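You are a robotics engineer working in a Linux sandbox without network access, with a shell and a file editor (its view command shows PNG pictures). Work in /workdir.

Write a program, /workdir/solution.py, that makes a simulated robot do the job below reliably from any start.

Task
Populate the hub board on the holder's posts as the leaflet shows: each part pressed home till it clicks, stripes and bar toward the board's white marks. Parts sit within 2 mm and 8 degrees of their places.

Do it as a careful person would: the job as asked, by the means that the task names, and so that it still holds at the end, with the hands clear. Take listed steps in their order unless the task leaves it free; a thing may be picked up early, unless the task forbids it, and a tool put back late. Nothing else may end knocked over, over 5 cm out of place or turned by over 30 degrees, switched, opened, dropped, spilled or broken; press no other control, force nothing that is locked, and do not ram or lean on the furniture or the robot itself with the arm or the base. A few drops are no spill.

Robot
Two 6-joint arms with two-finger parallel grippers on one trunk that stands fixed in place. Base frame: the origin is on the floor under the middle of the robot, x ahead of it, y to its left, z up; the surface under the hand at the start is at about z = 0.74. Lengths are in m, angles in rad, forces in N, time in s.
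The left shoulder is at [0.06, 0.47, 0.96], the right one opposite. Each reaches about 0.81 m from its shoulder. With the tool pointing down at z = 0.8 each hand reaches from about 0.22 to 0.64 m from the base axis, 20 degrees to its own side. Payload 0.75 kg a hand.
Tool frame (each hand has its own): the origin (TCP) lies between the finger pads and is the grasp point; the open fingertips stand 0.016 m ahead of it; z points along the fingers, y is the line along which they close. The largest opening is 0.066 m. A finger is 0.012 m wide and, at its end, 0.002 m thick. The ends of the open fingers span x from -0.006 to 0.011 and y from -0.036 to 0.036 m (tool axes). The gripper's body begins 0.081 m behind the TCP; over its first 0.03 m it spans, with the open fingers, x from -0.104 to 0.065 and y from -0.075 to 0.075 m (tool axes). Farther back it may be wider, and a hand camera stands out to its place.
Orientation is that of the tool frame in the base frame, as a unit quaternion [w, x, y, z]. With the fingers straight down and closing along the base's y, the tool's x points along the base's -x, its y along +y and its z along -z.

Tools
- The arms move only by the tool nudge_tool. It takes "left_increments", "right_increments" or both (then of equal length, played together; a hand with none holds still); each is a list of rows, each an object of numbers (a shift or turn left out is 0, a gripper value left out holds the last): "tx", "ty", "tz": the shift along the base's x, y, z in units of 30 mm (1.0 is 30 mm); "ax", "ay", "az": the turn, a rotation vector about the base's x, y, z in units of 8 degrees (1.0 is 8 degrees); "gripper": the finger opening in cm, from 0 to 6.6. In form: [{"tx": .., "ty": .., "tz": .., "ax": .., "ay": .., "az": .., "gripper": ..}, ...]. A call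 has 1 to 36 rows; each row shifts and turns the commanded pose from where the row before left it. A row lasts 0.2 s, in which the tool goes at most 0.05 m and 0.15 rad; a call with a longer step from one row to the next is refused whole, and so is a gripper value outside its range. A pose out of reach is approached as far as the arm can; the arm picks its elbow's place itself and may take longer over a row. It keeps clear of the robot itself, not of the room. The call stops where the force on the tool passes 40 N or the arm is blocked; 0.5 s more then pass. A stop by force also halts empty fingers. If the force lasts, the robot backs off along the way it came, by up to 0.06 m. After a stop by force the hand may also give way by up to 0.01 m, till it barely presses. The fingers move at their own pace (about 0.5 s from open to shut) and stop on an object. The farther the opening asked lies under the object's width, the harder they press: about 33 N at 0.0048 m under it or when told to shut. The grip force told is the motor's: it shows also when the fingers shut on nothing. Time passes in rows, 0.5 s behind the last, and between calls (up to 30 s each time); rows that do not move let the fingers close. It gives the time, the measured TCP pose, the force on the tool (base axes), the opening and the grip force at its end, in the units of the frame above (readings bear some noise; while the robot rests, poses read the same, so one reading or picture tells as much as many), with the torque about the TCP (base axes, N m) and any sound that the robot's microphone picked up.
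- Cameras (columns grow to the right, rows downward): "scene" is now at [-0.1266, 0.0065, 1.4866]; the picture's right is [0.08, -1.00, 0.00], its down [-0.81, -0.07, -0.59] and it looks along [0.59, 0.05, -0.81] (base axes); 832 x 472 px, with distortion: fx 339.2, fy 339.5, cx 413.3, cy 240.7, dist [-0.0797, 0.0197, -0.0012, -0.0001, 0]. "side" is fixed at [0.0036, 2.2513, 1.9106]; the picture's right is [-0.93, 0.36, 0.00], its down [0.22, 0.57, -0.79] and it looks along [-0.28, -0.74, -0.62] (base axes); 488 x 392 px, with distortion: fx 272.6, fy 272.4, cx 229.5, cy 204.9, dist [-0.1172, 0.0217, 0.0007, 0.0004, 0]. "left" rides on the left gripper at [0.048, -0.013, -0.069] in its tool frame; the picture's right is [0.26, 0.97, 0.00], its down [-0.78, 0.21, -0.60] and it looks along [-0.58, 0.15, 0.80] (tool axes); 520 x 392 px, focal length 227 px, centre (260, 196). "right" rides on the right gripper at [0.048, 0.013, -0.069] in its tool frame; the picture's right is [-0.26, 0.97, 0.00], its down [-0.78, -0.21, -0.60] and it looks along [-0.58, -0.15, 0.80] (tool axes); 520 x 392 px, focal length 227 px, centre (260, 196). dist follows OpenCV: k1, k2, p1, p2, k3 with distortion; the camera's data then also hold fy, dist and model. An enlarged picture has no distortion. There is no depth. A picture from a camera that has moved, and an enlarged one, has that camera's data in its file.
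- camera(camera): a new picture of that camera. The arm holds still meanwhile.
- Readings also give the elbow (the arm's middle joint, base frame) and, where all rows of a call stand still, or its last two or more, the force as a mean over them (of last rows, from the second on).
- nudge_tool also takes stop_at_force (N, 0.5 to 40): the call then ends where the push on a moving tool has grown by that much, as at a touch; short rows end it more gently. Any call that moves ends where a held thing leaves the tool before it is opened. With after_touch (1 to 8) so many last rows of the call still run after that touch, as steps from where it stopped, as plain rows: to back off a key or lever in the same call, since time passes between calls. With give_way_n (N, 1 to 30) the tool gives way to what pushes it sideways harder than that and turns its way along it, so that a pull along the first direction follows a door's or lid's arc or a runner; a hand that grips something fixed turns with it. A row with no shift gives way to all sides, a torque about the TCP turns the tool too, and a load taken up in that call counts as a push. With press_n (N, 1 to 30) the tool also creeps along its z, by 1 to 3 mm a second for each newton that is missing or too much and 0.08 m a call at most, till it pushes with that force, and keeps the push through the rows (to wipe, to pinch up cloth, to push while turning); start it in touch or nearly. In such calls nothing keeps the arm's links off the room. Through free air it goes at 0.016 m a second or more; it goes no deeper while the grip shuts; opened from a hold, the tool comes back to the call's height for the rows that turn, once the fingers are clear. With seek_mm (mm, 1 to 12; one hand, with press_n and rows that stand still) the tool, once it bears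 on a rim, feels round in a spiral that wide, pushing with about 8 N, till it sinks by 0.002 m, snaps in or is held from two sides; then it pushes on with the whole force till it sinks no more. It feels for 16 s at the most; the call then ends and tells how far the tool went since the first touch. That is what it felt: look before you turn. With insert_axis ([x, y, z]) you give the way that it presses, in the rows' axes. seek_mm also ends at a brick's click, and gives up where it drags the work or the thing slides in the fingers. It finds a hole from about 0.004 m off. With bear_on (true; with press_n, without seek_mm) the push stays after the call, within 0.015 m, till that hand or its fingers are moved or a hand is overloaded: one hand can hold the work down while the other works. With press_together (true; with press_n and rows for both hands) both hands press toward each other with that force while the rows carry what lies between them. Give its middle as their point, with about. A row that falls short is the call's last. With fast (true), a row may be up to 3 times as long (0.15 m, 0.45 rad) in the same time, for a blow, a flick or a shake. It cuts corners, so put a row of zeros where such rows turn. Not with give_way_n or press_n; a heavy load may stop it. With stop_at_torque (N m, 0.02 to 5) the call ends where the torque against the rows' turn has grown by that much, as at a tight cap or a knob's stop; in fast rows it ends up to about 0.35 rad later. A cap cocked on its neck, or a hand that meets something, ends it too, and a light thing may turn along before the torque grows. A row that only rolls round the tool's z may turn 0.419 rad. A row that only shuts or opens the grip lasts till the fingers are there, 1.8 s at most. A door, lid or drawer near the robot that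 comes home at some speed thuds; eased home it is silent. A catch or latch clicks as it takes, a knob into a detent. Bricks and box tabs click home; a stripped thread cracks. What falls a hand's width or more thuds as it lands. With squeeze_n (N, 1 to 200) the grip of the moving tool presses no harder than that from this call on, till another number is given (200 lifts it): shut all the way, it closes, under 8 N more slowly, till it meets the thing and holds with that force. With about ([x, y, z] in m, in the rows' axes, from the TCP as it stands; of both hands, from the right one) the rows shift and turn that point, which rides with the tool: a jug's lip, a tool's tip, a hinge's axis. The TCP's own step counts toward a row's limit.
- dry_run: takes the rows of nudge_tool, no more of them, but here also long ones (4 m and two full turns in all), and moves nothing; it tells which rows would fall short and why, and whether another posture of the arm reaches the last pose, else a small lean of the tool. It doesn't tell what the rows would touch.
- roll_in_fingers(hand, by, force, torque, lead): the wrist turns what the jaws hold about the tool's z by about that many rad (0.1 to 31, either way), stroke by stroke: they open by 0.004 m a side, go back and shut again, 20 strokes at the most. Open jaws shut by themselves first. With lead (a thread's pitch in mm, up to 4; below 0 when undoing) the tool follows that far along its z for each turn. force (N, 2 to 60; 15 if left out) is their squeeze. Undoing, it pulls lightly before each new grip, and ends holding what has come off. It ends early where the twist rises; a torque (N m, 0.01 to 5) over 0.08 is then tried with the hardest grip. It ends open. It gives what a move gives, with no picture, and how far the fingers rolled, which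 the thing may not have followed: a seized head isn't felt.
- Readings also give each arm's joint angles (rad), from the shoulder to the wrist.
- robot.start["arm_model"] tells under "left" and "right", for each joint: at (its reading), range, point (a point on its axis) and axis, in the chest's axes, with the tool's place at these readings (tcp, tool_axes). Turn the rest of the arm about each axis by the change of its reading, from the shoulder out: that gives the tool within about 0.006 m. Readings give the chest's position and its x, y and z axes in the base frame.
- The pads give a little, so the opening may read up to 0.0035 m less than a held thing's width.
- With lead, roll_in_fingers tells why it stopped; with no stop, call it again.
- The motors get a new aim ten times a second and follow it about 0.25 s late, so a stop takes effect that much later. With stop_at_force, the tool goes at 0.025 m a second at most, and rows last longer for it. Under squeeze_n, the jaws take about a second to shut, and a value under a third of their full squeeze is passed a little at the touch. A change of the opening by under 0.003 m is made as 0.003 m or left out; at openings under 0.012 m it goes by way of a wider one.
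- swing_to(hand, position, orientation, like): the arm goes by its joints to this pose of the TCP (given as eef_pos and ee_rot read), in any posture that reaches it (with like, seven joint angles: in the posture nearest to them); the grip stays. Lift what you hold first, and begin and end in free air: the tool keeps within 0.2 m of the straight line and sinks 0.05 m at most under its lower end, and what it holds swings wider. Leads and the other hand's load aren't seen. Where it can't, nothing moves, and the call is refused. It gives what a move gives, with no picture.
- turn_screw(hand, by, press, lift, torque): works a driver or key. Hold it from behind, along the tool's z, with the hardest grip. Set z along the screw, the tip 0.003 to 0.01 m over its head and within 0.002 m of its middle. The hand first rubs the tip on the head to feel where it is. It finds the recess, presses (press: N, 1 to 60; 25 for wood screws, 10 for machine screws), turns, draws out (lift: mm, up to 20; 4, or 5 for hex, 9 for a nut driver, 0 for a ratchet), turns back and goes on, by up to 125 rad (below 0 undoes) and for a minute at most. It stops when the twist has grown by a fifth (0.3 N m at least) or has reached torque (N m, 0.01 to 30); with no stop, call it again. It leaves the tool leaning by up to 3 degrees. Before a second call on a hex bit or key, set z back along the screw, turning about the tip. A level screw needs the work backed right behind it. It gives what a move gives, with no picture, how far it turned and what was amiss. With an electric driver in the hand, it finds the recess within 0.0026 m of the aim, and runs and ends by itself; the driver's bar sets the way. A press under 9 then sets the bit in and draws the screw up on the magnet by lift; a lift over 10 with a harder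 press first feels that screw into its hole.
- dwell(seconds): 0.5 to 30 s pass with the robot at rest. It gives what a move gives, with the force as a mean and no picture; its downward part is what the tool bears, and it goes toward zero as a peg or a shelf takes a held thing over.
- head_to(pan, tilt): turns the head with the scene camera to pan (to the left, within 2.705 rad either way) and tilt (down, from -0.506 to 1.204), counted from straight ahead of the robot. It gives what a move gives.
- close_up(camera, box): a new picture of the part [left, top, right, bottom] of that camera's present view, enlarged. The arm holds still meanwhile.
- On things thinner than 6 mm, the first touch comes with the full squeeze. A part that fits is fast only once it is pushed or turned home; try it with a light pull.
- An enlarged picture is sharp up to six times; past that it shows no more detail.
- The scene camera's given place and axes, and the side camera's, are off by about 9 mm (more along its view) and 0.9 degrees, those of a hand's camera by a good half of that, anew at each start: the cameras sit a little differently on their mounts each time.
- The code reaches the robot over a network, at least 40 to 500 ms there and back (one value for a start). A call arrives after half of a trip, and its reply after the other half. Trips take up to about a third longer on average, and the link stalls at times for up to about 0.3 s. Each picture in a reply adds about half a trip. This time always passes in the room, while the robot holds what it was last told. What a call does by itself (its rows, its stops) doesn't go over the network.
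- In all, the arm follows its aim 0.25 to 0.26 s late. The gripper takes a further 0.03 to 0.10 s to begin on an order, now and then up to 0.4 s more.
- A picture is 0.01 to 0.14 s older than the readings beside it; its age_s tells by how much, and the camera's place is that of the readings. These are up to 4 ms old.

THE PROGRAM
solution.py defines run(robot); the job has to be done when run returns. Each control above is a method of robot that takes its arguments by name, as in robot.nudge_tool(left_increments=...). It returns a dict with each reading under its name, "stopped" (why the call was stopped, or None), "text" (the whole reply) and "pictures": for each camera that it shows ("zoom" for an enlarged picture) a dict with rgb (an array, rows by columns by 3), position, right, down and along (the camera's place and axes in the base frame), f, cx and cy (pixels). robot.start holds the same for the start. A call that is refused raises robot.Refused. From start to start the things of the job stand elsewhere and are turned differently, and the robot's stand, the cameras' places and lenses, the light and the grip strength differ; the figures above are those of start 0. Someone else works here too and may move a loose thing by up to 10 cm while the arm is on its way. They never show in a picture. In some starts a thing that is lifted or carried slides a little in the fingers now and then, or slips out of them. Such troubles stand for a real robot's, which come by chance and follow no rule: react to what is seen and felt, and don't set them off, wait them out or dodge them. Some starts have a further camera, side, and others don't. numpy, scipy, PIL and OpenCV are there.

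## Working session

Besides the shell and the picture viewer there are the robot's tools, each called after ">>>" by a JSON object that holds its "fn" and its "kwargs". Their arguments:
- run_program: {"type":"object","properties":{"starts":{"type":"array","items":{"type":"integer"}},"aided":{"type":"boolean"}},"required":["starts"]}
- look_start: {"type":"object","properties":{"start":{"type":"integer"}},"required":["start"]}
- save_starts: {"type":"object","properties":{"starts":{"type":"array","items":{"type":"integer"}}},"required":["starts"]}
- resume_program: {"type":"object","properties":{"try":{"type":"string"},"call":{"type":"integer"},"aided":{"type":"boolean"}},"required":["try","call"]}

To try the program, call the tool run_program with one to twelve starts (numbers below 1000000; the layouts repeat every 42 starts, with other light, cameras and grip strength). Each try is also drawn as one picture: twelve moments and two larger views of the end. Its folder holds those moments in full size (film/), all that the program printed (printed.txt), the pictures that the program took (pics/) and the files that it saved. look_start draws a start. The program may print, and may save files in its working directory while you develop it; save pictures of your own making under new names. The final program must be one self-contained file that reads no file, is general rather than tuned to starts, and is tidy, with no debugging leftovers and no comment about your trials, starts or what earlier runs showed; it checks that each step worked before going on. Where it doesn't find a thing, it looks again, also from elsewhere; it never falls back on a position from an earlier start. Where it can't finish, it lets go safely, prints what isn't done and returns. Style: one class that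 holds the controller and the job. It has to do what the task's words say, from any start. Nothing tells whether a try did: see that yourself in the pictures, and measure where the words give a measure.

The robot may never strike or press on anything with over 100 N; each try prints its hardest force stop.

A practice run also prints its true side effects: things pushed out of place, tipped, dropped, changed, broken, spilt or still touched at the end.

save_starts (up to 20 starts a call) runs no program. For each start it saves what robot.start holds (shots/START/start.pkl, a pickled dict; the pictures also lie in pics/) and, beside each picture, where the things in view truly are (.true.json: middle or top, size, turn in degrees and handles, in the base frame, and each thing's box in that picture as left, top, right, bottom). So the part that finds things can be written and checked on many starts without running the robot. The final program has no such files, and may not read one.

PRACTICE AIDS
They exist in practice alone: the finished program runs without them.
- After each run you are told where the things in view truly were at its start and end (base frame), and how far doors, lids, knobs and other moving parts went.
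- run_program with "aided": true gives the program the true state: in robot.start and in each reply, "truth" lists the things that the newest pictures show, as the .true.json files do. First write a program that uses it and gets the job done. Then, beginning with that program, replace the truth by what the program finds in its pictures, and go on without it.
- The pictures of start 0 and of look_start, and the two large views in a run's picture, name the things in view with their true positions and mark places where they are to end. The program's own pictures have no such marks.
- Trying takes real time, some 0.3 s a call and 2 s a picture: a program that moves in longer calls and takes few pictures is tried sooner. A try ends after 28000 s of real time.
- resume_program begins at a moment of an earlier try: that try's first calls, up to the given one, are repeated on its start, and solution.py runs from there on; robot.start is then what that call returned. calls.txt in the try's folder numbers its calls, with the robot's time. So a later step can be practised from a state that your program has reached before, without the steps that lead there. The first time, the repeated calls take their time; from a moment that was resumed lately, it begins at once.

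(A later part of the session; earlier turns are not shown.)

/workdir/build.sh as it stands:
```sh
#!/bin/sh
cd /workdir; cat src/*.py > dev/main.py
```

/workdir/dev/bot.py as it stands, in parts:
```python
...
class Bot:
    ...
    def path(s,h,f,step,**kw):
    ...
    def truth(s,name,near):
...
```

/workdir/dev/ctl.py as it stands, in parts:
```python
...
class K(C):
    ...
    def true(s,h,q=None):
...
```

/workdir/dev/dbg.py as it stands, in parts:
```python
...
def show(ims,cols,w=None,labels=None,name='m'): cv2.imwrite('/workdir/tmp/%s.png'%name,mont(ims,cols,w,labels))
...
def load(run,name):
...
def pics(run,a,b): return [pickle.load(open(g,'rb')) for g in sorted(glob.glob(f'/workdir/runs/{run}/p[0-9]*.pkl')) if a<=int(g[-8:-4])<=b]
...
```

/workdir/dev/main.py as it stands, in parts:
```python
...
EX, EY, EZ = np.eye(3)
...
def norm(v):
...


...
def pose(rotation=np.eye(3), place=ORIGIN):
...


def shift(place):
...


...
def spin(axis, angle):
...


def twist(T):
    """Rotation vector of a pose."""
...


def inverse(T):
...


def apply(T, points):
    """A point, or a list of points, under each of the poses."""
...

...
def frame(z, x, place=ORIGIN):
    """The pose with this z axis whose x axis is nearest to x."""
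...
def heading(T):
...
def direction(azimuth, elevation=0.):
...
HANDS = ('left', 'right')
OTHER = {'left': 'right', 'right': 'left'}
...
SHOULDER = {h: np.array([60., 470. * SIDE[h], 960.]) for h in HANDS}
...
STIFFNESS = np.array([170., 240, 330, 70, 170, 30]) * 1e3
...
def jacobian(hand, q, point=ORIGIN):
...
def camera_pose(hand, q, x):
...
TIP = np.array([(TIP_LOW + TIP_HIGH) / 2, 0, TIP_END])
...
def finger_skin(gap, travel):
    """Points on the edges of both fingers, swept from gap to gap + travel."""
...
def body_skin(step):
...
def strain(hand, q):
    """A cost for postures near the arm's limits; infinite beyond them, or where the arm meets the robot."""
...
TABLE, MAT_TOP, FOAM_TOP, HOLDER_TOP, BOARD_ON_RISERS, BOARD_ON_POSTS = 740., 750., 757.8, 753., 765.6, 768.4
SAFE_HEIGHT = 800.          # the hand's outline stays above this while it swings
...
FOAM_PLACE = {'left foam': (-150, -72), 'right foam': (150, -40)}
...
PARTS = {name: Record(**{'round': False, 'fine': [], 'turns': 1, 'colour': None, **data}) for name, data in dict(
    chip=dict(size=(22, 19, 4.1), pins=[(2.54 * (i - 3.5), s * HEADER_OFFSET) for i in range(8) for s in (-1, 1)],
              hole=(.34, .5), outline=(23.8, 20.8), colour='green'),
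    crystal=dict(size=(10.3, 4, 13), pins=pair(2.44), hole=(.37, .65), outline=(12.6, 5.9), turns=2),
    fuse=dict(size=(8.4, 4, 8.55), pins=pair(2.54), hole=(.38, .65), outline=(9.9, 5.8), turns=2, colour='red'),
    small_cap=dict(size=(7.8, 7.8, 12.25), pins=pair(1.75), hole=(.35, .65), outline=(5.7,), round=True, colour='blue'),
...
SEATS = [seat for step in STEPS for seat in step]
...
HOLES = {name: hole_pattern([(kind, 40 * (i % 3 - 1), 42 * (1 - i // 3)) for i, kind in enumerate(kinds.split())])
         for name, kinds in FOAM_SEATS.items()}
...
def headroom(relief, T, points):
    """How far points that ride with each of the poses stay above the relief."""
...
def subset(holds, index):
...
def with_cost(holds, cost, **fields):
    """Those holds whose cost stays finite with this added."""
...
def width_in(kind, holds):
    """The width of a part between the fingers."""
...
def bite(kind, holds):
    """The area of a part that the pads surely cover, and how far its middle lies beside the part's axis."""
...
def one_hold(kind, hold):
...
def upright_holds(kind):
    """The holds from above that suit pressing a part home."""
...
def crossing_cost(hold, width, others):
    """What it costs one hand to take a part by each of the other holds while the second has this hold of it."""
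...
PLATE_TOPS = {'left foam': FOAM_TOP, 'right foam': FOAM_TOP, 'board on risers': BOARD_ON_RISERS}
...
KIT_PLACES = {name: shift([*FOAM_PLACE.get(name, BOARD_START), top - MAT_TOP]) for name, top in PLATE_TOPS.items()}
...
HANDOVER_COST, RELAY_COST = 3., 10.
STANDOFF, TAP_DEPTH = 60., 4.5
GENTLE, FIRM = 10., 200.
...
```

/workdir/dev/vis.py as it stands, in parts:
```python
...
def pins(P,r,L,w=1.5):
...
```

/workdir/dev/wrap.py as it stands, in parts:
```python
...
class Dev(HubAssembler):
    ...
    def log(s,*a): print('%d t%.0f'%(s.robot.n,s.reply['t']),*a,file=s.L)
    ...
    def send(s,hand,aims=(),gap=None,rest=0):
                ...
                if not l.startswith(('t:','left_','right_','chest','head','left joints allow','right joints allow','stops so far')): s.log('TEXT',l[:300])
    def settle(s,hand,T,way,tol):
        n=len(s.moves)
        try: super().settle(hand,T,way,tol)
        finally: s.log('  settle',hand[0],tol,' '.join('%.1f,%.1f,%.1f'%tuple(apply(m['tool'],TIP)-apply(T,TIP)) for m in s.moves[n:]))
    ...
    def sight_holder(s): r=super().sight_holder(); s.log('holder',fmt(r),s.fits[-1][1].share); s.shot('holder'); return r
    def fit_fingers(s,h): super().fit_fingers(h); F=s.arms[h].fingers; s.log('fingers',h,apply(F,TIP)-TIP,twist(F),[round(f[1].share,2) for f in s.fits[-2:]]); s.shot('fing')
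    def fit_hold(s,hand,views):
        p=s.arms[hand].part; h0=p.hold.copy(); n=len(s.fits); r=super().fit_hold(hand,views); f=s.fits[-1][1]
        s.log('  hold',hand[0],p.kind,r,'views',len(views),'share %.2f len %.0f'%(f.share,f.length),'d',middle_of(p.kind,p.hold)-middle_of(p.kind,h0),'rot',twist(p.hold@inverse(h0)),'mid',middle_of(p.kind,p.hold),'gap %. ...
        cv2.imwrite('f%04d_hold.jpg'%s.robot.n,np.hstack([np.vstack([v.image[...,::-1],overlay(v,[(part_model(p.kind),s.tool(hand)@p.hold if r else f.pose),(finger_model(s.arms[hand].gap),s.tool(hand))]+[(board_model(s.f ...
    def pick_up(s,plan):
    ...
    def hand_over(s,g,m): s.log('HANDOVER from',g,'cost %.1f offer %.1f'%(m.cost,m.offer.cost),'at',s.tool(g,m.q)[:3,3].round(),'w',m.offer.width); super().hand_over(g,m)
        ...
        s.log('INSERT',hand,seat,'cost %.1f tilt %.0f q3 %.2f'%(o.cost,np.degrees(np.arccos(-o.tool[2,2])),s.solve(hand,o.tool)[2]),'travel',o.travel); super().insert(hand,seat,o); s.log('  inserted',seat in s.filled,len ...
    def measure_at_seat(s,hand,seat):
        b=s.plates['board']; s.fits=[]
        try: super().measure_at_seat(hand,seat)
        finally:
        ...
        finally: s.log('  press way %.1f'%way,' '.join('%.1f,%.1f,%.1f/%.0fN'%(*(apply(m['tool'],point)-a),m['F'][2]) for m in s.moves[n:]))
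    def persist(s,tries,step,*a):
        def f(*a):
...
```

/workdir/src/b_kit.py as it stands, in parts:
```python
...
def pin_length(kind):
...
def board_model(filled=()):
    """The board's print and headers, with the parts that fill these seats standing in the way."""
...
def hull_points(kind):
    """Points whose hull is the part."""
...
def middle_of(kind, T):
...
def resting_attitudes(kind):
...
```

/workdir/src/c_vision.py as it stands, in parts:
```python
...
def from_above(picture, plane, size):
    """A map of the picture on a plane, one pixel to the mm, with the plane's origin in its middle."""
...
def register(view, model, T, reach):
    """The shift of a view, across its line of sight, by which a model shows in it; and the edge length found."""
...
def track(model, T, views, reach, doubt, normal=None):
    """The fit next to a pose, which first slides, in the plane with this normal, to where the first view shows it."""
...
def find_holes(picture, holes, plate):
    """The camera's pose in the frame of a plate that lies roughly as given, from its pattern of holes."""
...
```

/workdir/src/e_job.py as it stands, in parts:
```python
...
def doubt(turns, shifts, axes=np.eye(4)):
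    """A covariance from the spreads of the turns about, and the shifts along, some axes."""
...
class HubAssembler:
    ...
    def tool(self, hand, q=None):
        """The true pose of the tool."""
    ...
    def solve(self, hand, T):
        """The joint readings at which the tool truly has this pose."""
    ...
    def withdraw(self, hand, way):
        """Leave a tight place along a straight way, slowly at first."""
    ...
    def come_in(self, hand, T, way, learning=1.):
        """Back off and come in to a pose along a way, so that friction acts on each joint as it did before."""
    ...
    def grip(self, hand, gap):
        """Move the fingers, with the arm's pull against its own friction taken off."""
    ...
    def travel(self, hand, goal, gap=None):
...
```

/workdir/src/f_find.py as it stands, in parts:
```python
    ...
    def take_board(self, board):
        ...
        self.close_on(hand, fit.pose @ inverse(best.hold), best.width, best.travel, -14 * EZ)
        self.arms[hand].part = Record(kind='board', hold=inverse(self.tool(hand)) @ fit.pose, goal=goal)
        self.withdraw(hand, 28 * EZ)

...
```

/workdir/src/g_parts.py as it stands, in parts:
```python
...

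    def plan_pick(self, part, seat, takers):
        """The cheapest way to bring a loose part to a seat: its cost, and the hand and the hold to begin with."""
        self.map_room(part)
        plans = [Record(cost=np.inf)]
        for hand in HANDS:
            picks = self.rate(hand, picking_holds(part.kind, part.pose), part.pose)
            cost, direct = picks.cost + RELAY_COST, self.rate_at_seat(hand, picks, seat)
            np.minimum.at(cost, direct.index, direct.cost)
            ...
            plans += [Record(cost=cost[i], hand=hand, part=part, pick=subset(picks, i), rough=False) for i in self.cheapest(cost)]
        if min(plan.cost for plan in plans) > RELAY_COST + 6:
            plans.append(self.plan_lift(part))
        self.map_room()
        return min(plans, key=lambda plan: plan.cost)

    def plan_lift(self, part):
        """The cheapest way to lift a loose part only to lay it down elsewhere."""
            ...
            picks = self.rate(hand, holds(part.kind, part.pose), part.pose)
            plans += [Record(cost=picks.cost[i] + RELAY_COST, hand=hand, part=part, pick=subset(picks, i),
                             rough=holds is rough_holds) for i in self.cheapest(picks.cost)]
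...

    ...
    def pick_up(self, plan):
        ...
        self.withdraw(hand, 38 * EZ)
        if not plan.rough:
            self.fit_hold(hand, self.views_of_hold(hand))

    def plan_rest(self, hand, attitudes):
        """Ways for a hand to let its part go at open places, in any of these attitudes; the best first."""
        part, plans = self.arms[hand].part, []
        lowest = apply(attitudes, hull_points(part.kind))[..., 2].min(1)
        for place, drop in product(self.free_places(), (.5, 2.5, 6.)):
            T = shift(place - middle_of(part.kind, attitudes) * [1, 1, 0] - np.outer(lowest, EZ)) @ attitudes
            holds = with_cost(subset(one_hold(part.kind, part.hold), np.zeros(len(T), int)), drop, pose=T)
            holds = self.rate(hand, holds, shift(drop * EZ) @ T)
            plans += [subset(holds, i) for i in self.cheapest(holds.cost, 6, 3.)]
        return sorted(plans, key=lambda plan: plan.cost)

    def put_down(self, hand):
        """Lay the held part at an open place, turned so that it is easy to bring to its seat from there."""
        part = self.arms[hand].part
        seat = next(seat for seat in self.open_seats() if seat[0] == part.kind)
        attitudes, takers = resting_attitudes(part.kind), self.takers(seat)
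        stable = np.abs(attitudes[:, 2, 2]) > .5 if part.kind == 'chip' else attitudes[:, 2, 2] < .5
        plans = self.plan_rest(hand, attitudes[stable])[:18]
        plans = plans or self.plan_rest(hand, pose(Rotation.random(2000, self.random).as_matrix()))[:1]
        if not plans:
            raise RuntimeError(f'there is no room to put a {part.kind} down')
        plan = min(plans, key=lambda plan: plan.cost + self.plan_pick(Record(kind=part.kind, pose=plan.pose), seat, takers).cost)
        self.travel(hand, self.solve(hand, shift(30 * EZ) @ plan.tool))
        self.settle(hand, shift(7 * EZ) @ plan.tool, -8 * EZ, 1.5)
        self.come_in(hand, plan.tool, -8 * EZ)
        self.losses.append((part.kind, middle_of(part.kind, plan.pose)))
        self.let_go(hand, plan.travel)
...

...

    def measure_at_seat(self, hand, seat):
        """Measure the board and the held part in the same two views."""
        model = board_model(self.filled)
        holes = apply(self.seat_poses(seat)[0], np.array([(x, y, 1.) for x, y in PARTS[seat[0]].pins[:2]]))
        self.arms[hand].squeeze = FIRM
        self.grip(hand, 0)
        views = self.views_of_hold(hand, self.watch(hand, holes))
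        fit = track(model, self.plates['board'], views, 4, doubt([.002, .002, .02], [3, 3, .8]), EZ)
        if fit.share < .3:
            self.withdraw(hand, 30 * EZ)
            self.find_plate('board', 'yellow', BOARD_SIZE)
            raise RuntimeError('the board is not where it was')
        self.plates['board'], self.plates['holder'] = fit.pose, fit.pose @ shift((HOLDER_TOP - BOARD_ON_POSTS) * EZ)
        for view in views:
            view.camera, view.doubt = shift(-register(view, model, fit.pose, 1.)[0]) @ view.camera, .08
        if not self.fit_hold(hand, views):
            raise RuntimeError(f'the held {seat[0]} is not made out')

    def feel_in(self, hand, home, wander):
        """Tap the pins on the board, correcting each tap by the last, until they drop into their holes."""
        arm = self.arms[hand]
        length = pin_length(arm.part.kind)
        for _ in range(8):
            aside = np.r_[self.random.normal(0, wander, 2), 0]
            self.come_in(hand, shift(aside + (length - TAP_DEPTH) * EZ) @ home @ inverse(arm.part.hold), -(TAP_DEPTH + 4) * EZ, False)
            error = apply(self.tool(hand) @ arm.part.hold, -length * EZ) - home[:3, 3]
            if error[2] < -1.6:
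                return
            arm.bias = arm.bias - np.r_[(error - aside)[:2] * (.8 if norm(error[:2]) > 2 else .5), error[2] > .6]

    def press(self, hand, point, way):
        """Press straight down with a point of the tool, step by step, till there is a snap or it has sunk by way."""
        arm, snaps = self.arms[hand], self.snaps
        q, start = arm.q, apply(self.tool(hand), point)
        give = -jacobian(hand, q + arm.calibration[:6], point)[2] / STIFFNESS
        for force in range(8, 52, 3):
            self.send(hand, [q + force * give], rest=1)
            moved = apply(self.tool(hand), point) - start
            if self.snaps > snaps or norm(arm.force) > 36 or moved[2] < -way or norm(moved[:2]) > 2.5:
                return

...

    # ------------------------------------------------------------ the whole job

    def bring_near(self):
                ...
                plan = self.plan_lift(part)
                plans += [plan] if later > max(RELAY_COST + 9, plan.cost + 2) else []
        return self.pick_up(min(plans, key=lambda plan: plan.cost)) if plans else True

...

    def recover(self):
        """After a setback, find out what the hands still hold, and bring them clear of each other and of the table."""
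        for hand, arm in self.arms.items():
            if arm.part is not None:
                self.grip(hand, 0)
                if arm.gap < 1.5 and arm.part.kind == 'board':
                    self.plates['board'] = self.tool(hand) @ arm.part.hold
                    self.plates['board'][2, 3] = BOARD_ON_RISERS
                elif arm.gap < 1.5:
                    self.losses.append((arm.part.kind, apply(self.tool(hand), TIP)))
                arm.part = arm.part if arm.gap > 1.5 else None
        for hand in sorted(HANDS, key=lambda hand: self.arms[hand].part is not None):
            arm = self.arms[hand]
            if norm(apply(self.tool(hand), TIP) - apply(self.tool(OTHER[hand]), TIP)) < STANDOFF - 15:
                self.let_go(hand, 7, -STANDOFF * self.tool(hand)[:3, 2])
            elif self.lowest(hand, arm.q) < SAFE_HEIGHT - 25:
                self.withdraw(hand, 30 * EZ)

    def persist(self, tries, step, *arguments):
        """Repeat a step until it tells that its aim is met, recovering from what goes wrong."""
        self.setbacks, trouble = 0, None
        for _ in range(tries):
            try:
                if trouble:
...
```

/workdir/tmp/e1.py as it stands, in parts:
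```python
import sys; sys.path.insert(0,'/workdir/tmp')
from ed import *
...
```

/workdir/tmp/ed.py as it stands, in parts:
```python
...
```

```bash
cd /workdir && cat > tmp/e2.py <<'E'
import sys; sys.path.insert(0,'/workdir/tmp')
from ed import *
sub('g',"""        if not plan.rough:
            self.fit_hold(hand, self.views_of_hold(hand))
""","")
between('g',"    def measure_at_seat(","    # ------------------------------------------------------------ the whole job",'''    def measure_at_seat(self, hand, seat):
        """Measure the board and the held part in the same two views; true if the part is made out."""
        model = board_model(self.filled)
        holes = apply(self.seat_poses(seat)[0], np.array([(x, y, 1.) for x, y in PARTS[seat[0]].pins[:2]]))
        self.arms[hand].squeeze = FIRM
        self.grip(hand, 0)
        if self.arms[hand].gap < 1.5:
            raise RuntimeError(f'a {seat[0]} has slipped out')
        views = self.views_of_hold(hand, self.watch(hand, holes))
        fit = track(model, self.plates['board'], views, 4, doubt([.002, .002, .02], [3, 3, .8]), EZ)
        if fit.share < .4:
            self.withdraw(hand, 30 * EZ)
            self.park(hand)
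            self.sight_holder()
            self.plates['board'] = self.board_home()
            self.map_room()
            raise RuntimeError('the board is not where it was')
        self.plates['board'], self.plates['holder'] = fit.pose, fit.pose @ shift((HOLDER_TOP - BOARD_ON_POSTS) * EZ)
        self.map_room()
        for view in views:
            view.camera, view.doubt = shift(-register(view, model, fit.pose, 1.)[0]) @ view.camera, .08
        return self.fit_hold(hand, views)

    def feel_in(self, hand, home, wander):
        """Tap the pins on the board, correcting each tap by the last, until they drop into their holes."""
        arm = self.arms[hand]
        length = pin_length(arm.part.kind)
        for gain in (.6, .5, .45, .4, .4, .35, .35, .35):
            aside = np.r_[self.random.normal(0, wander, 2), 0]
            self.come_in(hand, shift(aside + (length - TAP_DEPTH) * EZ) @ home @ inverse(arm.part.hold), -(TAP_DEPTH + 4) * EZ, 0)
            error = apply(self.tool(hand) @ arm.part.hold, -length * EZ) - home[:3, 3]
            if error[2] < -1.6:
                return
            arm.bias = arm.bias - np.r_[(error - aside)[:2] * gain, error[2] > .6]

    def press(self, hand, point, way):
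        """Press straight down with a point of the tool, step by step, till there is a snap or it has sunk by way."""
        arm, snaps = self.arms[hand], self.snaps
        q, start = arm.q, apply(self.tool(hand), point)
        give = -jacobian(hand, q + arm.calibration[:6], point)[2] / STIFFNESS
        for force in range(8, 52, 3):
            self.send(hand, [q + force * give], rest=1)
            moved = apply(self.tool(hand), point) - start
            if self.snaps > snaps or norm(arm.force) > 36 or moved[2] < -way or norm(moved[:2]) > 2.5:
                break
        self.send(hand, [arm.q], rest=1)

    def work_in(self, hand, seat, option):
        """Bring the held part over its seat, feel it into its holes and press it till it is home."""
        arm, snaps, length, presses, pressed = self.arms[hand], self.snaps, pin_length(seat[0]), 0, False
        self.travel(hand, self.solve(hand, shift(28 * EZ) @ option.tool))
        self.come_in(hand, shift((length + 5) * EZ) @ option.tool, -7 * EZ)
        for attempt in range(12):
            made_out = self.measure_at_seat(hand, seat)
            home = self.seat_poses(seat)[option.way_round]
            offset = inverse(home) @ self.tool(hand) @ arm.part.hold
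            tips = apply(offset, -length * EZ)
            entered = tips[2] < -1.2 and norm(tips[:2]) < 1
            if self.snaps > snaps or made_out and entered and pressed and presses > 1 and offset[2, 3] < .4:
                return
            if not (made_out or entered):
                raise RuntimeError(f'the held {seat[0]} is not made out')
            pressed = entered and not pressed and abs(twist(offset)[2]) < (.25 if PARTS[seat[0]].round else .09)
            if pressed:
                self.press(hand, arm.part.hold[:3, 3], offset[2, 3] + 1)
                presses += 1
            elif tips[2] < -1:
                self.withdraw(hand, (6 - tips[2]) * EZ)
            elif option.way_round in self.rate_at_seat(hand, one_hold(seat[0], arm.part.hold), seat, -.3).way_round:
                hover = shift((length + 2.2) * EZ) @ home @ inverse(arm.part.hold)
                self.make_room(hand, self.solve(hand, hover), 8)
                self.settle(hand, hover, -8 * EZ, 1.1)
                self.feel_in(hand, home, .05 * attempt + .01)
            else:
                break
            if self.snaps > snaps:
                return
        raise RuntimeError(f'a {seat[0]} does not go into its holes')

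    def insert(self, hand, seat, option):
        """Seat the held part and let it go."""
        snaps = self.snaps
        try:
            self.work_in(hand, seat, option)
        except RuntimeError:
            if self.snaps == snaps:
                raise
        self.filled += (seat,)
        self.map_room()
        self.let_go(hand, option.travel)
        self.withdraw(hand, 32 * EZ)

    def advance(self, seat):
        """Take the next step toward filling a seat; true once it is filled."""
        if seat in self.filled:
            return True
        kind, hand, relay = seat[0], self.carrier(), RELAY_COST + 3 * min(self.setbacks, 3)
        if hand is None:
            self.search_for(kind)
            takers = self.takers(seat)
            plans = [self.plan_pick(part, seat, takers, relay) for part in self.loose if part.kind == kind]
            plan = min(plans, key=lambda plan: plan.cost, default=Record(cost=np.inf))
            if plan.cost == np.inf:
                raise RuntimeError(f'no {kind} is within reach')
            return self.pick_up(plan)
        part = self.arms[hand].part
        if part.known is None:
            part.known = self.check_hold(hand)
        if part.known and part.kind == kind:
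            options = self.rate_at_seat(hand, one_hold(kind, part.hold), seat, .2)
            takers = self.rate_at_seat(OTHER[hand], upright_holds(kind), seat)
            offers = with_cost(takers, crossing_cost(part.hold, self.arms[hand].gap + 1, takers))
            if options.cost.min(initial=np.inf) < min(offers.cost.min(initial=np.inf) + HANDOVER_COST, relay) + 3:
                return self.insert(hand, seat, subset(options, options.cost.argmin()))
            meeting = self.plan_meeting(hand, offers)
            if meeting:
                meeting.takers = takers
                return self.hand_over(hand, meeting)
        self.setbacks += .5
        return self.put_down(hand)

''')
sub('g',"def plan_pick(self, part, seat, takers):","def plan_pick(self, part, seat, takers, relay):")
sub('g','''its cost, and the hand and the hold to begin with."""''','''its cost, and the hand and the hold to begin with.

        Relay is the cost of laying the part down once more on the way.
        """''')
sub('g',"picks.cost + RELAY_COST, self.rate_at_seat","picks.cost + relay, self.rate_at_seat")
sub('g',"""        if min(plan.cost for plan in plans) > RELAY_COST + 6:
            plans.append(self.plan_lift(part))
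""","""        if min(plan.cost for plan in plans) > relay + 6:
            plans.append(self.plan_lift(part, relay))
""")
sub('g',"def plan_lift(self, part):","def plan_lift(self, part, relay=0.):")
sub('g',"picks.cost[i] + RELAY_COST, hand=hand","picks.cost[i] + relay, hand=hand")
sub('g',"later > max(RELAY_COST + 9, plan.cost + 2)","later > max(9, plan.cost + 2)")
between('g',"    def plan_rest(","        self.travel(hand, self.solve(hand, shift(30 * EZ) @ plan.tool))",'''    def plan_rest(self, hand, attitudes):
        """A few ways for a hand to let its part go at each of the open places, in any of these attitudes."""
        part, plans, drops = self.arms[hand].part, [], np.repeat((.5, 2.5, 6.), len(attitudes))
        lowest = apply(attitudes, hull_points(part.kind))[..., 2].min(1)
        for place in self.free_places():
            T = np.tile(shift(place - middle_of(part.kind, attitudes) * [1, 1, 0] - np.outer(lowest, EZ)) @ attitudes, (3, 1, 1))
            holds = with_cost(subset(one_hold(part.kind, part.hold), np.zeros(len(T), int)), drops, pose=T)
            holds = self.rate(hand, holds, shift(np.outer(drops, EZ)) @ T)
            plans += [subset(holds, i) for i in self.cheapest(holds.cost, 6, 4.)]
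        return plans

    def put_down(self, hand):
        """Lay the held part at an open place, turned so that it is easy to bring to its seat from there."""
        part = self.arms[hand].part
        if part.known is None:
            self.fit_hold(hand, self.views_of_hold(hand))
        seat = max((seat for seat in self.open_seats() + SEATS if seat[0] == part.kind), key=lambda seat: seat not in self.filled)
        attitudes, takers = resting_attitudes(part.kind), self.takers(seat)
        stable = np.abs(attitudes[:, 2, 2]) > .5 if part.kind == 'chip' else attitudes[:, 2, 2] < .5
        plans = self.plan_rest(hand, attitudes[stable])
        plans = plans or self.plan_rest(hand, pose(Rotation.random(2000, self.random).as_matrix()))
        if not plans:
            raise RuntimeError(f'there is no room to put a {part.kind} down')
        plan = min(plans, key=lambda plan: plan.cost + self.plan_pick(Record(kind=part.kind, pose=plan.pose), seat, takers,
                                                                      2 * RELAY_COST).cost)
''')
between('g',"    def recover(","    def persist(",'''    def recover(self):
        """After a setback, find out what the hands still hold, and bring them clear of each other and of the table."""
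        for hand, arm in self.arms.items():
            if arm.part is not None:
                self.grip(hand, 0)
                if arm.gap > 1.5:
                    arm.part.known = arm.part.known and None
                    continue
                if arm.part.kind == 'board':
                    self.plates['board'] = self.tool(hand) @ arm.part.hold
                    self.plates['board'][2, 3] = BOARD_ON_RISERS
                else:
                    self.losses.append((arm.part.kind, apply(self.tool(hand), TIP)))
            if arm.pinching or arm.part is not None:
                self.let_go(hand, 5)
        if norm(apply(self.tool('left'), TIP) - apply(self.tool('right'), TIP)) < STANDOFF - 15:
            self.draw_apart(OTHER[self.carrier() or 'left'])
        for hand, arm in self.arms.items():
            if self.lowest(hand, arm.q) < SAFE_HEIGHT - 25:
                self.make_room(hand, self.solve(hand, shift(30 * EZ) @ self.tool(hand)), 5)
                self.withdraw(hand, 30 * EZ)

''')
sub('f',"Record(kind='board', hold=inverse(self.tool(hand)) @ fit.pose, goal=goal)","Record(kind='board', hold=inverse(self.tool(hand)) @ fit.pose, goal=goal, known=True)")
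# dev wrapper
w='/workdir/dev/wrap.py'
sub(w,"def settle(s,hand,T,way,tol):","def settle(s,hand,T,way,tol,*a):")
sub(w,"try: super().settle(hand,T,way,tol)","try: return super().settle(hand,T,way,tol,*a)")
sub(w,"def fit_hold(s,hand,views):","def fit_hold(s,hand,views,*a):")
sub(w,"r=super().fit_hold(hand,views);","r=super().fit_hold(hand,views,*a);")
sub(w,"s.log('  hold',hand[0]","s.log('  hold'+'B'*len(a),hand[0]")
sub(w,"try: super().measure_at_seat(hand,seat)","try: return super().measure_at_seat(hand,seat)")
E
python tmp/e2.py && ./build.sh && python -c "
import sys; sys.path.insert(0,'dev'); import wrap"; cat tmp/v9.py; cat tmp/u6.py | head -40; ls shots/7 shots/7/pics
```

```text
import sys,re; sys.path.insert(0,'/workdir/dev')
from dbg import *
def why(j,part):
    j.map_room(part)
    for hand in HANDS:
        for f in(picking_holds,rough_holds):
            h=f(part.kind,part.pose); T=part.pose@inverse(h.hold); q=j.solve(hand,T); s=strain(hand,q)
            ok=s<np.inf; fr=np.array([headroom(j.reliefs[0],T[i:i+1],finger_skin(h.width[i]-1,4.))[0] if ok[i] else -99 for i in range(len(T))])
            br=headroom(j.reliefs[12],T,BODY_SKIN); b3=headroom(j.reliefs[3],T,BODY_SKIN)
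            print('  ',hand,f.__name__,len(T),'reach',ok.sum(),'fingers',(fr>.85).sum(),'body',(ok&(br>2)).sum(),'both',((fr>.85)&(br>2)).sum(),'both3',((fr>.85)&(b3>2)).sum(),'best finger room w body',fr[br>2].max(initial=-99).round(1),'rated',j.rate(hand,h,part.pose).cost.min(initial=np.inf))
for s in (7,0,10,31,2,24,33,11):
  run='040_start%d'%s; f=sorted(glob.glob(f'/workdir/runs/{run}/ck_*survey*'))[0]; j=load(run,f.split('ck_')[1][:4]+'_survey'); j.setbacks=0
  for part in j.loose:
    c=j.plan_lift(part).cost
    if c>19: print(run,part.kind,middle_of(part.kind,part.pose),apply(inverse(j.plates['mat']),middle_of(part.kind,part.pose)),part.pose[2,:3],'axis',part.pose[:3,2],c); c>25 and why(j,part)
import sys,resource; sys.path.insert(0,'/workdir/dev')
from dbg import *
for run in ('039_start2','039_start31','039_start7'):
    j=load(run,'survey'); j.pick_up=lambda p: print('  pick',p.part.kind,middle_of(p.part.kind,p.part.pose),p.cost,p.hand,p.rough)
    t=time.time(); print(run,j.bring_near(),time.time()-t); 
    j.plates['board']=j.board_home()
    for seat in j.open_seats():
        t=time.time(); j.map_room(); tk=j.takers(seat); P=[j.plan_pick(p,seat,tk) for p in j.loose if p.kind==seat[0]]
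        if P:
            p=min(P,key=lambda p:p.cost); print('  ',seat,'takers',['%.1f'%tk[h].cost.min(initial=99) for h in HANDS],'cost %.1f'%p.cost,p.cost<99 and (p.hand,p.rough,'own %.1f hz %.2f'%(p.pick.cost,p.pick.hold[2,2])),'%.1fs'%(time.time()-t))
            j.loose=[q for q in j.loose if q is not getattr(p,'part',None)]
        j.filled+=(seat,)
print(resource.getrusage(0).ru_maxrss/1e3)
shots/7:
pics
start.pkl

shots/7/pics:
000_left.json
000_left.png
000_left.true.json
000_right.json
000_right.png
000_right.true.json
000_scene.json
000_scene.png
000_scene.true.json
000_side.json
000_side.png
000_side.true.json
```

```bash
cd /workdir && python - <<'E'
import json,glob,numpy as np
t=json.load(open('shots/7/pics/000_scene.true.json'))
print(type(t), str(t)[:900])
E
```

```text
<class 'dict'> {'time_s': 0.0, 'things': [{'name': 'large hub board', 'centre': [0.516, 0.045, 0.769], 'size': [0.12, 0.11, 0.01], 'yaw': -90.0, 'tilt': 0, 'foot_top_z': [0.764, 0.774], 'box': [244, 229, 295, 275]}, {'name': 'upright usb socket', 'centre': [0.281, 0.069, 0.751], 'size': [0.014, 0.006, 0.019], 'yaw': -3.0, 'tilt': 119, 'foot_top_z': [0.74, 0.761], 'box': [286, 322, 292, 329]}, {'name': 'small capacitor', 'centre': [0.34, -0.108, 0.754], 'size': [0.008, 0.008, 0.016], 'yaw': -57.0, 'tilt': 90, 'foot_top_z': [0.749, 0.759]}, {'name': 'square usb socket', 'centre': [0.274, 0.046, 0.746], 'size': [0.012, 0.011, 0.02], 'yaw': -96.0, 'tilt': 90, 'foot_top_z': [0.74, 0.752], 'box': [294, 321, 304, 329]}, {'name': 'box fuse', 'centre': [0.299, -0.115, 0.752], 'size': [0.008, 0.004, 0.013], 'yaw': 26.0, 'tilt': 90, 'foot_top_z': [0.75, 0.754]}, {'name': 'small capacitor', 'centre': [0.324, -0.14
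```

```bash
cd /workdir && cat > tmp/w2.py <<'E'
import json,glob,numpy as np
def things(s):
    out=[]
    for f in glob.glob(f'/workdir/shots/{s}/pics/*.true.json'):
        for t in json.load(open(f))['things']:
            c=np.array(t['centre'])*1e3
            if not any(o['name']==t['name'] and np.linalg.norm(o['c']-c)<3 for o in out): out.append({**t,'c':c})
    return out
if __name__=='__main__':
  for s in range(42):
    T=things(s); b=[t for t in T if 'hub board' in t['name']][0]['c']; k=b[:2]-(75,150)
    P=[t for t in T if max(t['size'])<.03]
    far=[]
    for t in P:
        d=min(np.hypot(t['c'][0]-60,t['c'][1]-y) for y in(470,-470))
        if d>640: far.append('%s(%d,%d,%d | u%d v%d) d%d t%d y%d'%(t['name'].split()[0][:5],*t['c'],k[1]-t['c'][1],t['c'][0]-k[0],d,t['tilt'],t['yaw']))
    print(s,k,len(P),'; '.join(far))
E
python tmp/w2.py
```

```text
0 [441.  -5.] 15 
1 [441.  95.] 15 power(567,34,755 | u61 v126) d668 t90 y-79; choke(560,-28,756 | u123 v119) d667 t90 y34
2 [441.  95.] 15 tall(562,-1,752 | u96 v121) d686 t92 y-72
3 [441.  95.] 15 
4 [441.  45.] 15 
5 [441.  95.] 14 tall(554,-8,752 | u103 v113) d676 t92 y23
6 [441.  95.] 15 small(585,81,754 | u14 v144) d653 t90 y159
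7 [ 441. -105.] 15 power(568,-70,755 | u-35 v127) d646 t90 y105
8 [441.  -5.] 15 
9 [441.  -5.] 15 uprig(601,47,751 | u-52 v160) d686 t116 y-17
10 [491.  45.] 13 large(669,205,746 | u-160 v178) d664 t90 y-7; power(692,126,745 | u-81 v201) d719 t90 y133
11 [491.  45.] 15 chip(595,-95,756 | u140 v104) d653 t0 y-97
12 [441.  -5.] 15 
13 [ 441. -105.] 15 
14 [441.  45.] 15 
15 [441.  45.] 15 
16 [441.  95.] 15 power(509,-8,755 | u103 v68) d644 t90 y106; choke(552,-23,756 | u118 v111) d664 t90 y33
17 [441.  -5.] 15 uprig(576,17,753 | u-22 v135) d686 t90 y49Traceback (most recent call last):
  File "/workdir/tmp/w2.py", line 12, in <module>
    P=[t for t in T if max(t['size'])<.03]
                           ~^^^^^^^^
KeyError: 'size'
```

```bash
cd /workdir && python tmp/v9.py 2>&1 | cut -c1-200; python - <<'E'
import sys; sys.path.insert(0,'/workdir/dev')
from dbg import *
for s in (7,0,10,31,2,24,33,11):
    run='040_start%d'%s; f=sorted(glob.glob(f'/workdir/runs/{run}/ck_*survey*'))[0]; j=load(run,f.split('ck_')[1][:4]+'_survey')
    m=j.plates['mat']; print(s,m[:3,3],np.degrees(heading(m)).round(1),[ (apply(inverse(m),j.plates[n][:3,3]).round(1),np.degrees(heading(inverse(m)@j.plates[n])).round(1)) for n in ('left foam','right foam','board on risers')])
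E
```

```text
040_start7 crystal [600.91 -37.63 742.  ] [-67.94 162.99  -8.  ] [ 0. -1. -0.] axis [ 0.15  0.99 -0.  ] inf
   left picking_holds 2662 reach 0 fingers 0 body 0 both 0 both3 0 best finger room w body -99 rated inf
   left rough_holds 892 reach 0 fingers 0 body 0 both 0 both3 0 best finger room w body -99 rated inf
   right picking_holds 2662 reach 0 fingers 0 body 0 both 0 both3 0 best finger room w body -99 rated inf
   right rough_holds 892 reach 41 fingers 0 body 1 both 0 both3 0 best finger room w body -4.3 rated inf
040_start10 jack [685.8  124.82 744.8 ] [-81.24 201.06  -5.2 ] [-1. -0.  0.] axis [-0.7   0.72  0.  ] inf
   left picking_holds 3464 reach 577 fingers 192 body 0 both 0 both3 0 best finger room w body -99.0 rated inf
   left rough_holds 5720 reach 211 fingers 181 body 0 both 0 both3 9 best finger room w body -99.0 rated inf
   right picking_holds 3464 reach 0 fingers 0 body 0 both 0 both3 0 best finger room w body -99 rated inf
   right rough_holds 5720 reach 0 fingers 0 body 0 both 0 both3 0 best finger room w body -99 rated inf
040_start33 small_cap [648.37 148.43 743.21] [-105.76  148.77   -6.79] [1. 0. 0.] axis [ 0.85 -0.52  0.  ] inf
   left picking_holds 2096 reach 253 fingers 0 body 81 both 0 both3 0 best finger room w body -9.6 rated inf
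   left rough_holds 1172 reach 124 fingers 0 body 21 both 0 both3 0 best finger room w body -9.5 rated inf
   right picking_holds 2096 reach 0 fingers 0 body 0 both 0 both3 0 best finger room w body -99 rated inf
   right rough_holds 1172 reach 0 fingers 0 body 0 both 0 both3 0 best finger room w body -99 rated inf
040_start33 jack [665.56  69.76 744.8 ] [-27.09 165.97  -5.2 ] [-1. -0.  0.] axis [-0.95  0.31  0.  ] inf
   left picking_holds 3464 reach 394 fingers 12 body 0 both 0 both3 0 best finger room w body -99.0 rated inf
   left rough_holds 5720 reach 163 fingers 1 body 3 both 0 both3 0 best finger room w body -1.5 rated inf
   right picking_holds 3464 reach 0 fingers 0 body 0 both 0 both3 0 best finger room w body -99 rated inf
   right rough_holds 5720 reach 0 fingers 0 body 0 both 0 both3 0 best finger room w body -99 rated inf
7 [ 437.97 -105.7   750.  ] -90.0 [(array([-150. ,  -72. ,    7.7]), np.float64(0.0)), (array([150. , -40. ,   7.8]), np.float64(-0.0)), (array([-149.8,   75.4,   15.7]), np.float64(-0.0))]
0 [441.06  -7.5  750.  ] -90.3 [(array([-150.2,  -71.8,    7.8]), np.float64(-0.0)), (array([150.2, -40. ,   7.8]), np.float64(0.0)), (array([-150. ,   75.4,   15.6]), np.float64(-0.0))]
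10 [484.36  44.51 750.  ] -90.3 [(array([-150.1,  -72. ,    7.7]), np.float64(-0.0)), (array([150.1, -39.9,   7.7]), np.float64(0.0)), (array([-150. ,   75.1,   15.8]), np.float64(-0.1))]
31 [491.12  92.88 750.  ] -90.3 [(array([-149.9,  -72. ,    7.7]), np.float64(-0.0)), (array([149.9, -39.9,   7.9]), np.float64(0.0)), (array([-150. ,   75.3,   15.6]), np.float64(0.0))]
2 [441.64  99.17 750.  ] -89.8 [(array([-150. ,  -72.1,    7.6]), np.float64(-0.0)), (array([150. , -39.8,   8. ]), np.float64(0.0)), (array([-149.8,   75.4,   15.6]), np.float64(0.0))]
24 [488.8    3.43 750.  ] -89.4 [(array([-150.7,  -71.9,    7.8]), np.float64(-0.0)), (array([150.7, -39.9,   7.8]), np.float64(0.0)), (array([-150.1,   75.5,   15.6]), np.float64(-0.0))]
33 [499.59  42.69 750.  ] -90.0 [(array([-148.6,  -81.9,    7.7]), np.float64(-0.4)), (array([148.4, -27.9,   7.8]), np.float64(0.4)), (array([-147.7,   65.3,   15.7]), np.float64(-0.3))]
11 [483.49  46.89 750.  ] -89.7 [(array([-150. ,  -71.8,    7.7]), np.float64(-0.0)), (array([150. , -40.1,   7.8]), np.float64(0.0)), (array([-150.1,   76.5,   15.7]), np.float64(0.0))]
```

```bash
cd /workdir && python - <<'E'
import sys; sys.path.insert(0,'/workdir/dev')
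from dbg import *
last={}
for p in pics('040_start33',0,160):
    for t in (p.truth['things'] if isinstance(p.truth,dict) else p.truth or []):
        if max(t.get('size',[0]))>.05:
            k=(t['name'],tuple(t['centre']),t.get('yaw'))
            if k not in last: last[k]=p.n; print(p.n,k)
j=load('040_start33','mount'); 
P=[p for p in pics('040_start33',0,400) if p.hand=='scene' and p.point is not None]
ims=[]
for p in P[:2]:
    im,_=from_above(p,j.plates['mat'],(560,400)); ims.append(im[::-1,:,::-1].astype(np.uint8).copy())
show(ims,2)
E
```

```text
4 ('large hub board', (0.566, 0.195, 0.769), -90.0)
```

View /workdir/tmp/m.png

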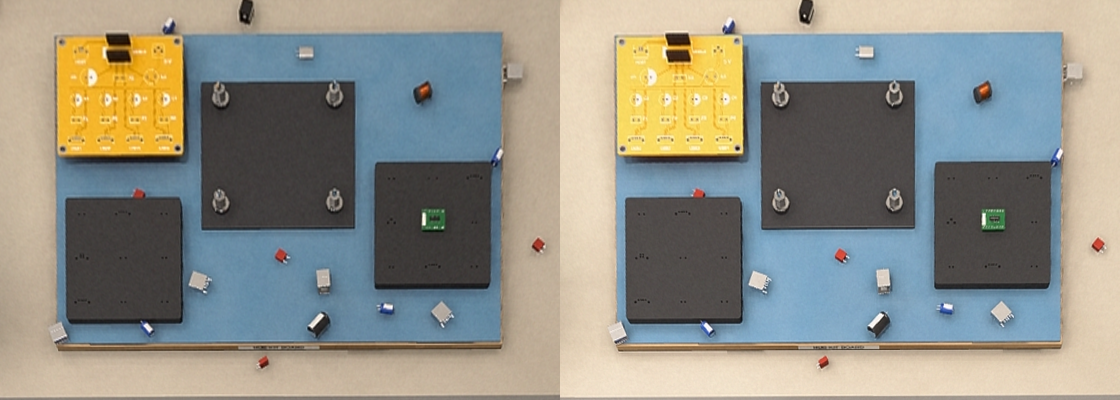

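```bash
cd /workdir && python - <<'E'
import sys; sys.path.insert(0,'/workdir/dev')
from dbg import *
for run in ['040_start33','040_start24','040_start11']:
  j=load(run,'calibrate'); out=[]
  for p in pics(run,0,70):
    if p.hand in HANDS and p.point is not None and norm(p.point-p.camera[:3,3])>120:
        name=min(PLATE_TOPS,key=lambda n:norm(j.plates[n][:2,3]-p.point[:2]))
        f=find_holes(p,HOLES[name],pose(j.plates[name][:3,:3],p.point))
        cam=camera_pose(p.hand,p.q,j.arms[p.hand].calibration)
        out.append('%d%s %s %s'%(p.n,p.hand[0],name[:5],f and '%.0f/%d %s'%(f.score,len(HOLES[name]),(inverse(j.plates[name])@cam@inverse(f.camera))[:3,3].round(1))))
  print(run,' | '.join(out))
E
```

```text
040_start33 7l left  27/30 [-0.1 -0.1  0.1] | 10l right None | 12l left  27/30 [-0.1 -0.  -0.3] | 14l board 42/55 [ 0.  0. -0.] | 16l left  29/30 [-0.1 -0.1  0.2] | 18l board 42/55 [ 0.1  0.1 -0. ] | 20l left  26/30 [-0.2 -0.1  0.3] | 22l left  28/30 [ 0.2  0.1 -0.2] | 24l left  28/30 [ 0.  -0.1 -0.2] | 26l board 43/55 [0.1 0.1 0.1] | 28l left  27/30 [ 0.   0.2 -0. ] | 30l left  26/30 [ 0.  -0.1 -0.1] | 32l left  28/30 [0.1 0.1 0.1] | 39r right None | 41r left  25/30 [-0.  -0.1 -0.1] | 44r left  28/30 [-0.2 -0.  -0.3] | 46r right None | 49r board 50/55 [0.1 0.1 0. ] | 51r left  27/30 [-0.2  0.  -0.1] | 53r left  28/30 [ 0.1  0.  -0.2] | 55r left  25/30 [0.  0.1 0.3] | 57r left  25/30 [0.1 0.  0.2] | 59r left  29/30 [ 0.1 -0.   0.3] | 61r board 48/55 [-0.4 -0.3  0.1] | 63r left  28/30 [0.1 0.  0. ] | 65r left  28/30 [ 0.3 -0.1 -0.3] | 67r left  26/30 [-0.   0.2 -0.1]
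040_start24 7l left  21/30 [ 1.   0.1 -0.2] | 10l board 45/55 [ 0.4  0.3 -0.1] | 12l right 33/41 [-0.7  0.1 -0.1] | 15l board 48/55 [-0.3  0.  -0.4] | 17l left  22/30 [ 1.1  0.3 -0.2] | 19l right 30/41 [-0.5  0.   0.6] | 21l board 49/55 [-0.2 -0.2 -0. ] | 23l left  21/30 [ 0.5 -0.1  0.3] | 25l right 26/41 [ 0.3  0.3 -0.7] | 27l right 25/41 [-1.1 -0.7  0.8] | 29l right 26/41 [-0.2  0.2 -0.2] | 31l left  21/30 [ 0.7  0.1 -0. ] | 38r right 38/41 [ 0.4 -0.4  0.3] | 40r right 29/41 [-0.3 -0.1  0.4] | 43r right 38/41 [0.1 0.2 0.1] | 46r left  23/30 [ 0.3  0.3 -0.2] | 48r right 38/41 [0.1 0.4 0. ] | 50r left  23/30 [ 0.6 -0.5  0.3] | 52r right 40/41 [ 0.5 -0.6  0.3] | 54r right 35/41 [ 0.1  0.5 -0.3] | 56r left  23/30 [ 0.4 -0.  -0.1] | 58r left  24/30 [ 0.6 -0.1 -0.2] | 60r left  23/30 [ 0.7  0.1 -0.3] | 62r right 36/41 [ 0.3  0.3 -0.2]
040_start11 7l left  28/30 [0.2 0.  0. ] | 9l right 30/41 [-0.6 -0.1  0.3] | 11l left  28/30 [-0.3  0.3 -0. ] | 13l board 40/55 [-0.   0.   0.2] | 15l left  28/30 [ 0.2  0.1 -0.7] | 17l left  28/30 [0.2 0.1 0.6] | 19l right 37/41 [-0.1 -0.3  0.7] | 21l board None | 23l left  29/30 [-0.2 -0.1 -0.1] | 25l right 35/41 [-0.3  0.1 -0.3] | 27l right 33/41 [-0.2 -0.  -0.1] | 29l left  None | 31l right 36/41 [ 0.6  0.  -0.3] | 33l right 35/41 [ 0.5 -0.  -0.2] | 40r right 39/41 [0.  0.1 0.1] | 42r right 40/41 [ 0.   0.1 -0.2] | 44r left  25/30 [ 0.1 -0.1 -0.1] | 46r right 40/41 [ 0.2  0.1 -0.1] | 49r right 37/41 [0.3 0.1 0.4] | 51r left  25/30 [-0.2  0.1 -0.2] | 53r right 39/41 [-0.2  0.1 -0. ] | 55r right 39/41 [-0.1  0.  -0.2] | 57r left  27/30 [-0.1 -0.3  0.2] | 59r left  28/30 [ 0.  -0.  -0.1] | 61r right 31/41 [-0.1 -0.2  0.1] | 63r right 31/41 [-0.1 -0.2  0.2]
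```

```bash
cd /workdir && cat > tmp/e3.py <<'E'
import sys; sys.path.insert(0,'/workdir/tmp')
from ed import *
between('e',"        left, right = (self.plates[name] @","        self.plates['holder'] = self.plates['mat']","""        seen = {sight.name for sight in sights}
        mat = np.mean([self.plates[name] @ inverse(KIT_PLACES[name]) for name in seen & FOAM_PLACE.keys() or seen], 0)
        self.plates['mat'] = frame(EZ, mat[:3, 0], np.r_[mat[:2, 3], MAT_TOP])
        self.plates.update({name: self.plates['mat'] @ KIT_PLACES[name] for name in KIT_PLACES.keys() - seen})
""")
E
python tmp/e3.py; ./build.sh; cat > tmp/w3.py <<'E'
import sys,re; sys.path.insert(0,'/workdir/dev')
from dbg import *
def cases():
  for s in (7,10,33):
    run='040_start%d'%s; f=sorted(glob.glob(f'/workdir/runs/{run}/ck_*survey*'))[0]; j=load(run,f.split('ck_')[1][:4]+'_survey'); j.setbacks=0
    if s==33:
        j.plates['mat']=j.plates['left foam']@inverse(KIT_PLACES['left foam']); j.plates['holder']=j.plates['mat']@shift([0,30,3]); j.map_room()
    for part in j.loose:
        if j.plan_lift(part).cost>12: yield s,j,part
if __name__=='__main__':
 rng=np.random.default_rng(0)
 for s,j,part in cases():
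    j.map_room(part); kind,T=part.kind,part.pose
    hand=min(HANDS,key=lambda h:norm(SHOULDER[h]-T[:3,3])); n=200000
    pts=apply(T,hull_points(kind)); c=apply(T,PARTS[kind].size[2]/2*EZ)
    az=np.arctan2(*(c-SHOULDER[hand])[1::-1])+rng.uniform(-.8,.8,n); lean=rng.uniform(.2,1.1,n)
    R=frame(direction(az,lean-np.pi/2),EZ)@spin(EZ,rng.uniform(-np.pi,np.pi,n))
    R=R[np.abs(R[:,2,1])<.5]; n=len(R)
    side=apply(inverse(R),pts)[...,1]; cen=c+R[:,:3,1]*((side.max(1)+side.min(1))/2-R[:,:3,1]@c)[:,None]
    tools=shift(cen+R[:,:3,0]*rng.uniform(-9,9,(n,1))+R[:,:3,2]*rng.uniform(-5,5,(n,1)))@R@shift(-TIP)
    st=strain(hand,j.solve(hand,tools)); tools=tools[st<np.inf]; st=st[st<np.inf]
    holds=inverse(tools)@T; area=bite(kind,holds)[0]; k=area>4; tools,holds,area,st=tools[k],holds[k],area[k],st[k]
    w=np.ceil(width_in(kind,holds)); fr=np.zeros(len(w))
    for x in np.unique(w): fr[w==x]=headroom(j.reliefs[0],tools[w==x],finger_skin(x-1,5.))
    b3=headroom(j.reliefs[3],tools,body_skin(10)); skew=1-np.abs(holds[:,1,:3]).max(1)
    print(s,kind,middle_of(kind,T),apply(inverse(j.plates['mat']),middle_of(kind,T)),hand,len(tools))
    for i in np.argsort(-np.minimum(fr,b3)+5*skew)[:4]: print('   finger %.1f body %.1f area %.1f strain %.1f lean %.0f roll %.2f xz %.2f skew %.2f w %.0f'%(fr[i],b3[i],area[i],st[i],np.degrees(np.arccos(-tools[i,2,2])),tools[i,2,1],tools[i,2,0],skew[i],w[i]))
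E
python tmp/w3.py
```

```text
7 crystal [600.91 -37.63 742.  ] [-67.94 162.99  -8.  ] right 18376
   finger -0.9 body 0.2 area 13.4 strain 3.2 lean 40 roll 0.07 xz -0.64 skew 0.06 w 19
   finger -1.1 body 2.7 area 11.0 strain 2.8 lean 38 roll -0.11 xz 0.60 skew 0.08 w 19
   finger -1.2 body 4.5 area 12.6 strain 1.8 lean 41 roll 0.08 xz -0.66 skew 0.08 w 19
   finger -1.4 body 8.9 area 4.5 strain 2.6 lean 39 roll 0.16 xz -0.62 skew 0.04 w 19
10 jack [685.8  124.82 744.8 ] [-81.24 201.06  -5.2 ] left 15185
   finger 4.9 body 4.5 area 5.9 strain 5.0 lean 36 roll 0.11 xz -0.58 skew 0.01 w 12
   finger 5.1 body 4.4 area 5.0 strain 4.7 lean 37 roll 0.15 xz -0.58 skew 0.01 w 12
   finger 4.9 body 6.0 area 12.9 strain 4.2 lean 40 roll -0.02 xz -0.64 skew 0.13 w 17
   finger 4.2 body 4.4 area 5.6 strain 4.8 lean 35 roll -0.25 xz 0.52 skew 0.03 w 12
33 small_cap [648.37 148.43 743.21] [-108.84  158.95   -6.66] left 27588
   finger -0.0 body 11.7 area 6.3 strain 0.7 lean 33 roll -0.02 xz -0.55 skew 0.00 w 8
   finger -0.0 body 20.5 area 8.3 strain 3.1 lean 26 roll 0.02 xz 0.44 skew 0.03 w 10
   finger 0.3 body 13.0 area 6.4 strain 2.5 lean 29 roll 0.01 xz 0.49 skew 0.10 w 12
   finger -0.1 body 17.4 area 5.4 strain 2.3 lean 29 roll 0.04 xz -0.49 skew 0.01 w 9
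33 jack [665.56  69.76 744.8 ] [-30.3  176.73  -5.06] left 9639
   finger 3.8 body 4.6 area 8.3 strain 4.4 lean 39 roll -0.15 xz -0.62 skew 0.02 w 13
   finger 3.6 body 4.7 area 12.3 strain 4.2 lean 42 roll 0.13 xz -0.65 skew 0.06 w 15
   finger 3.7 body 3.4 area 15.5 strain 3.8 lean 41 roll -0.02 xz -0.65 skew 0.03 w 14
   finger 3.2 body 8.6 area 6.5 strain 4.1 lean 39 roll 0.32 xz 0.55 skew 0.07 w 15
```

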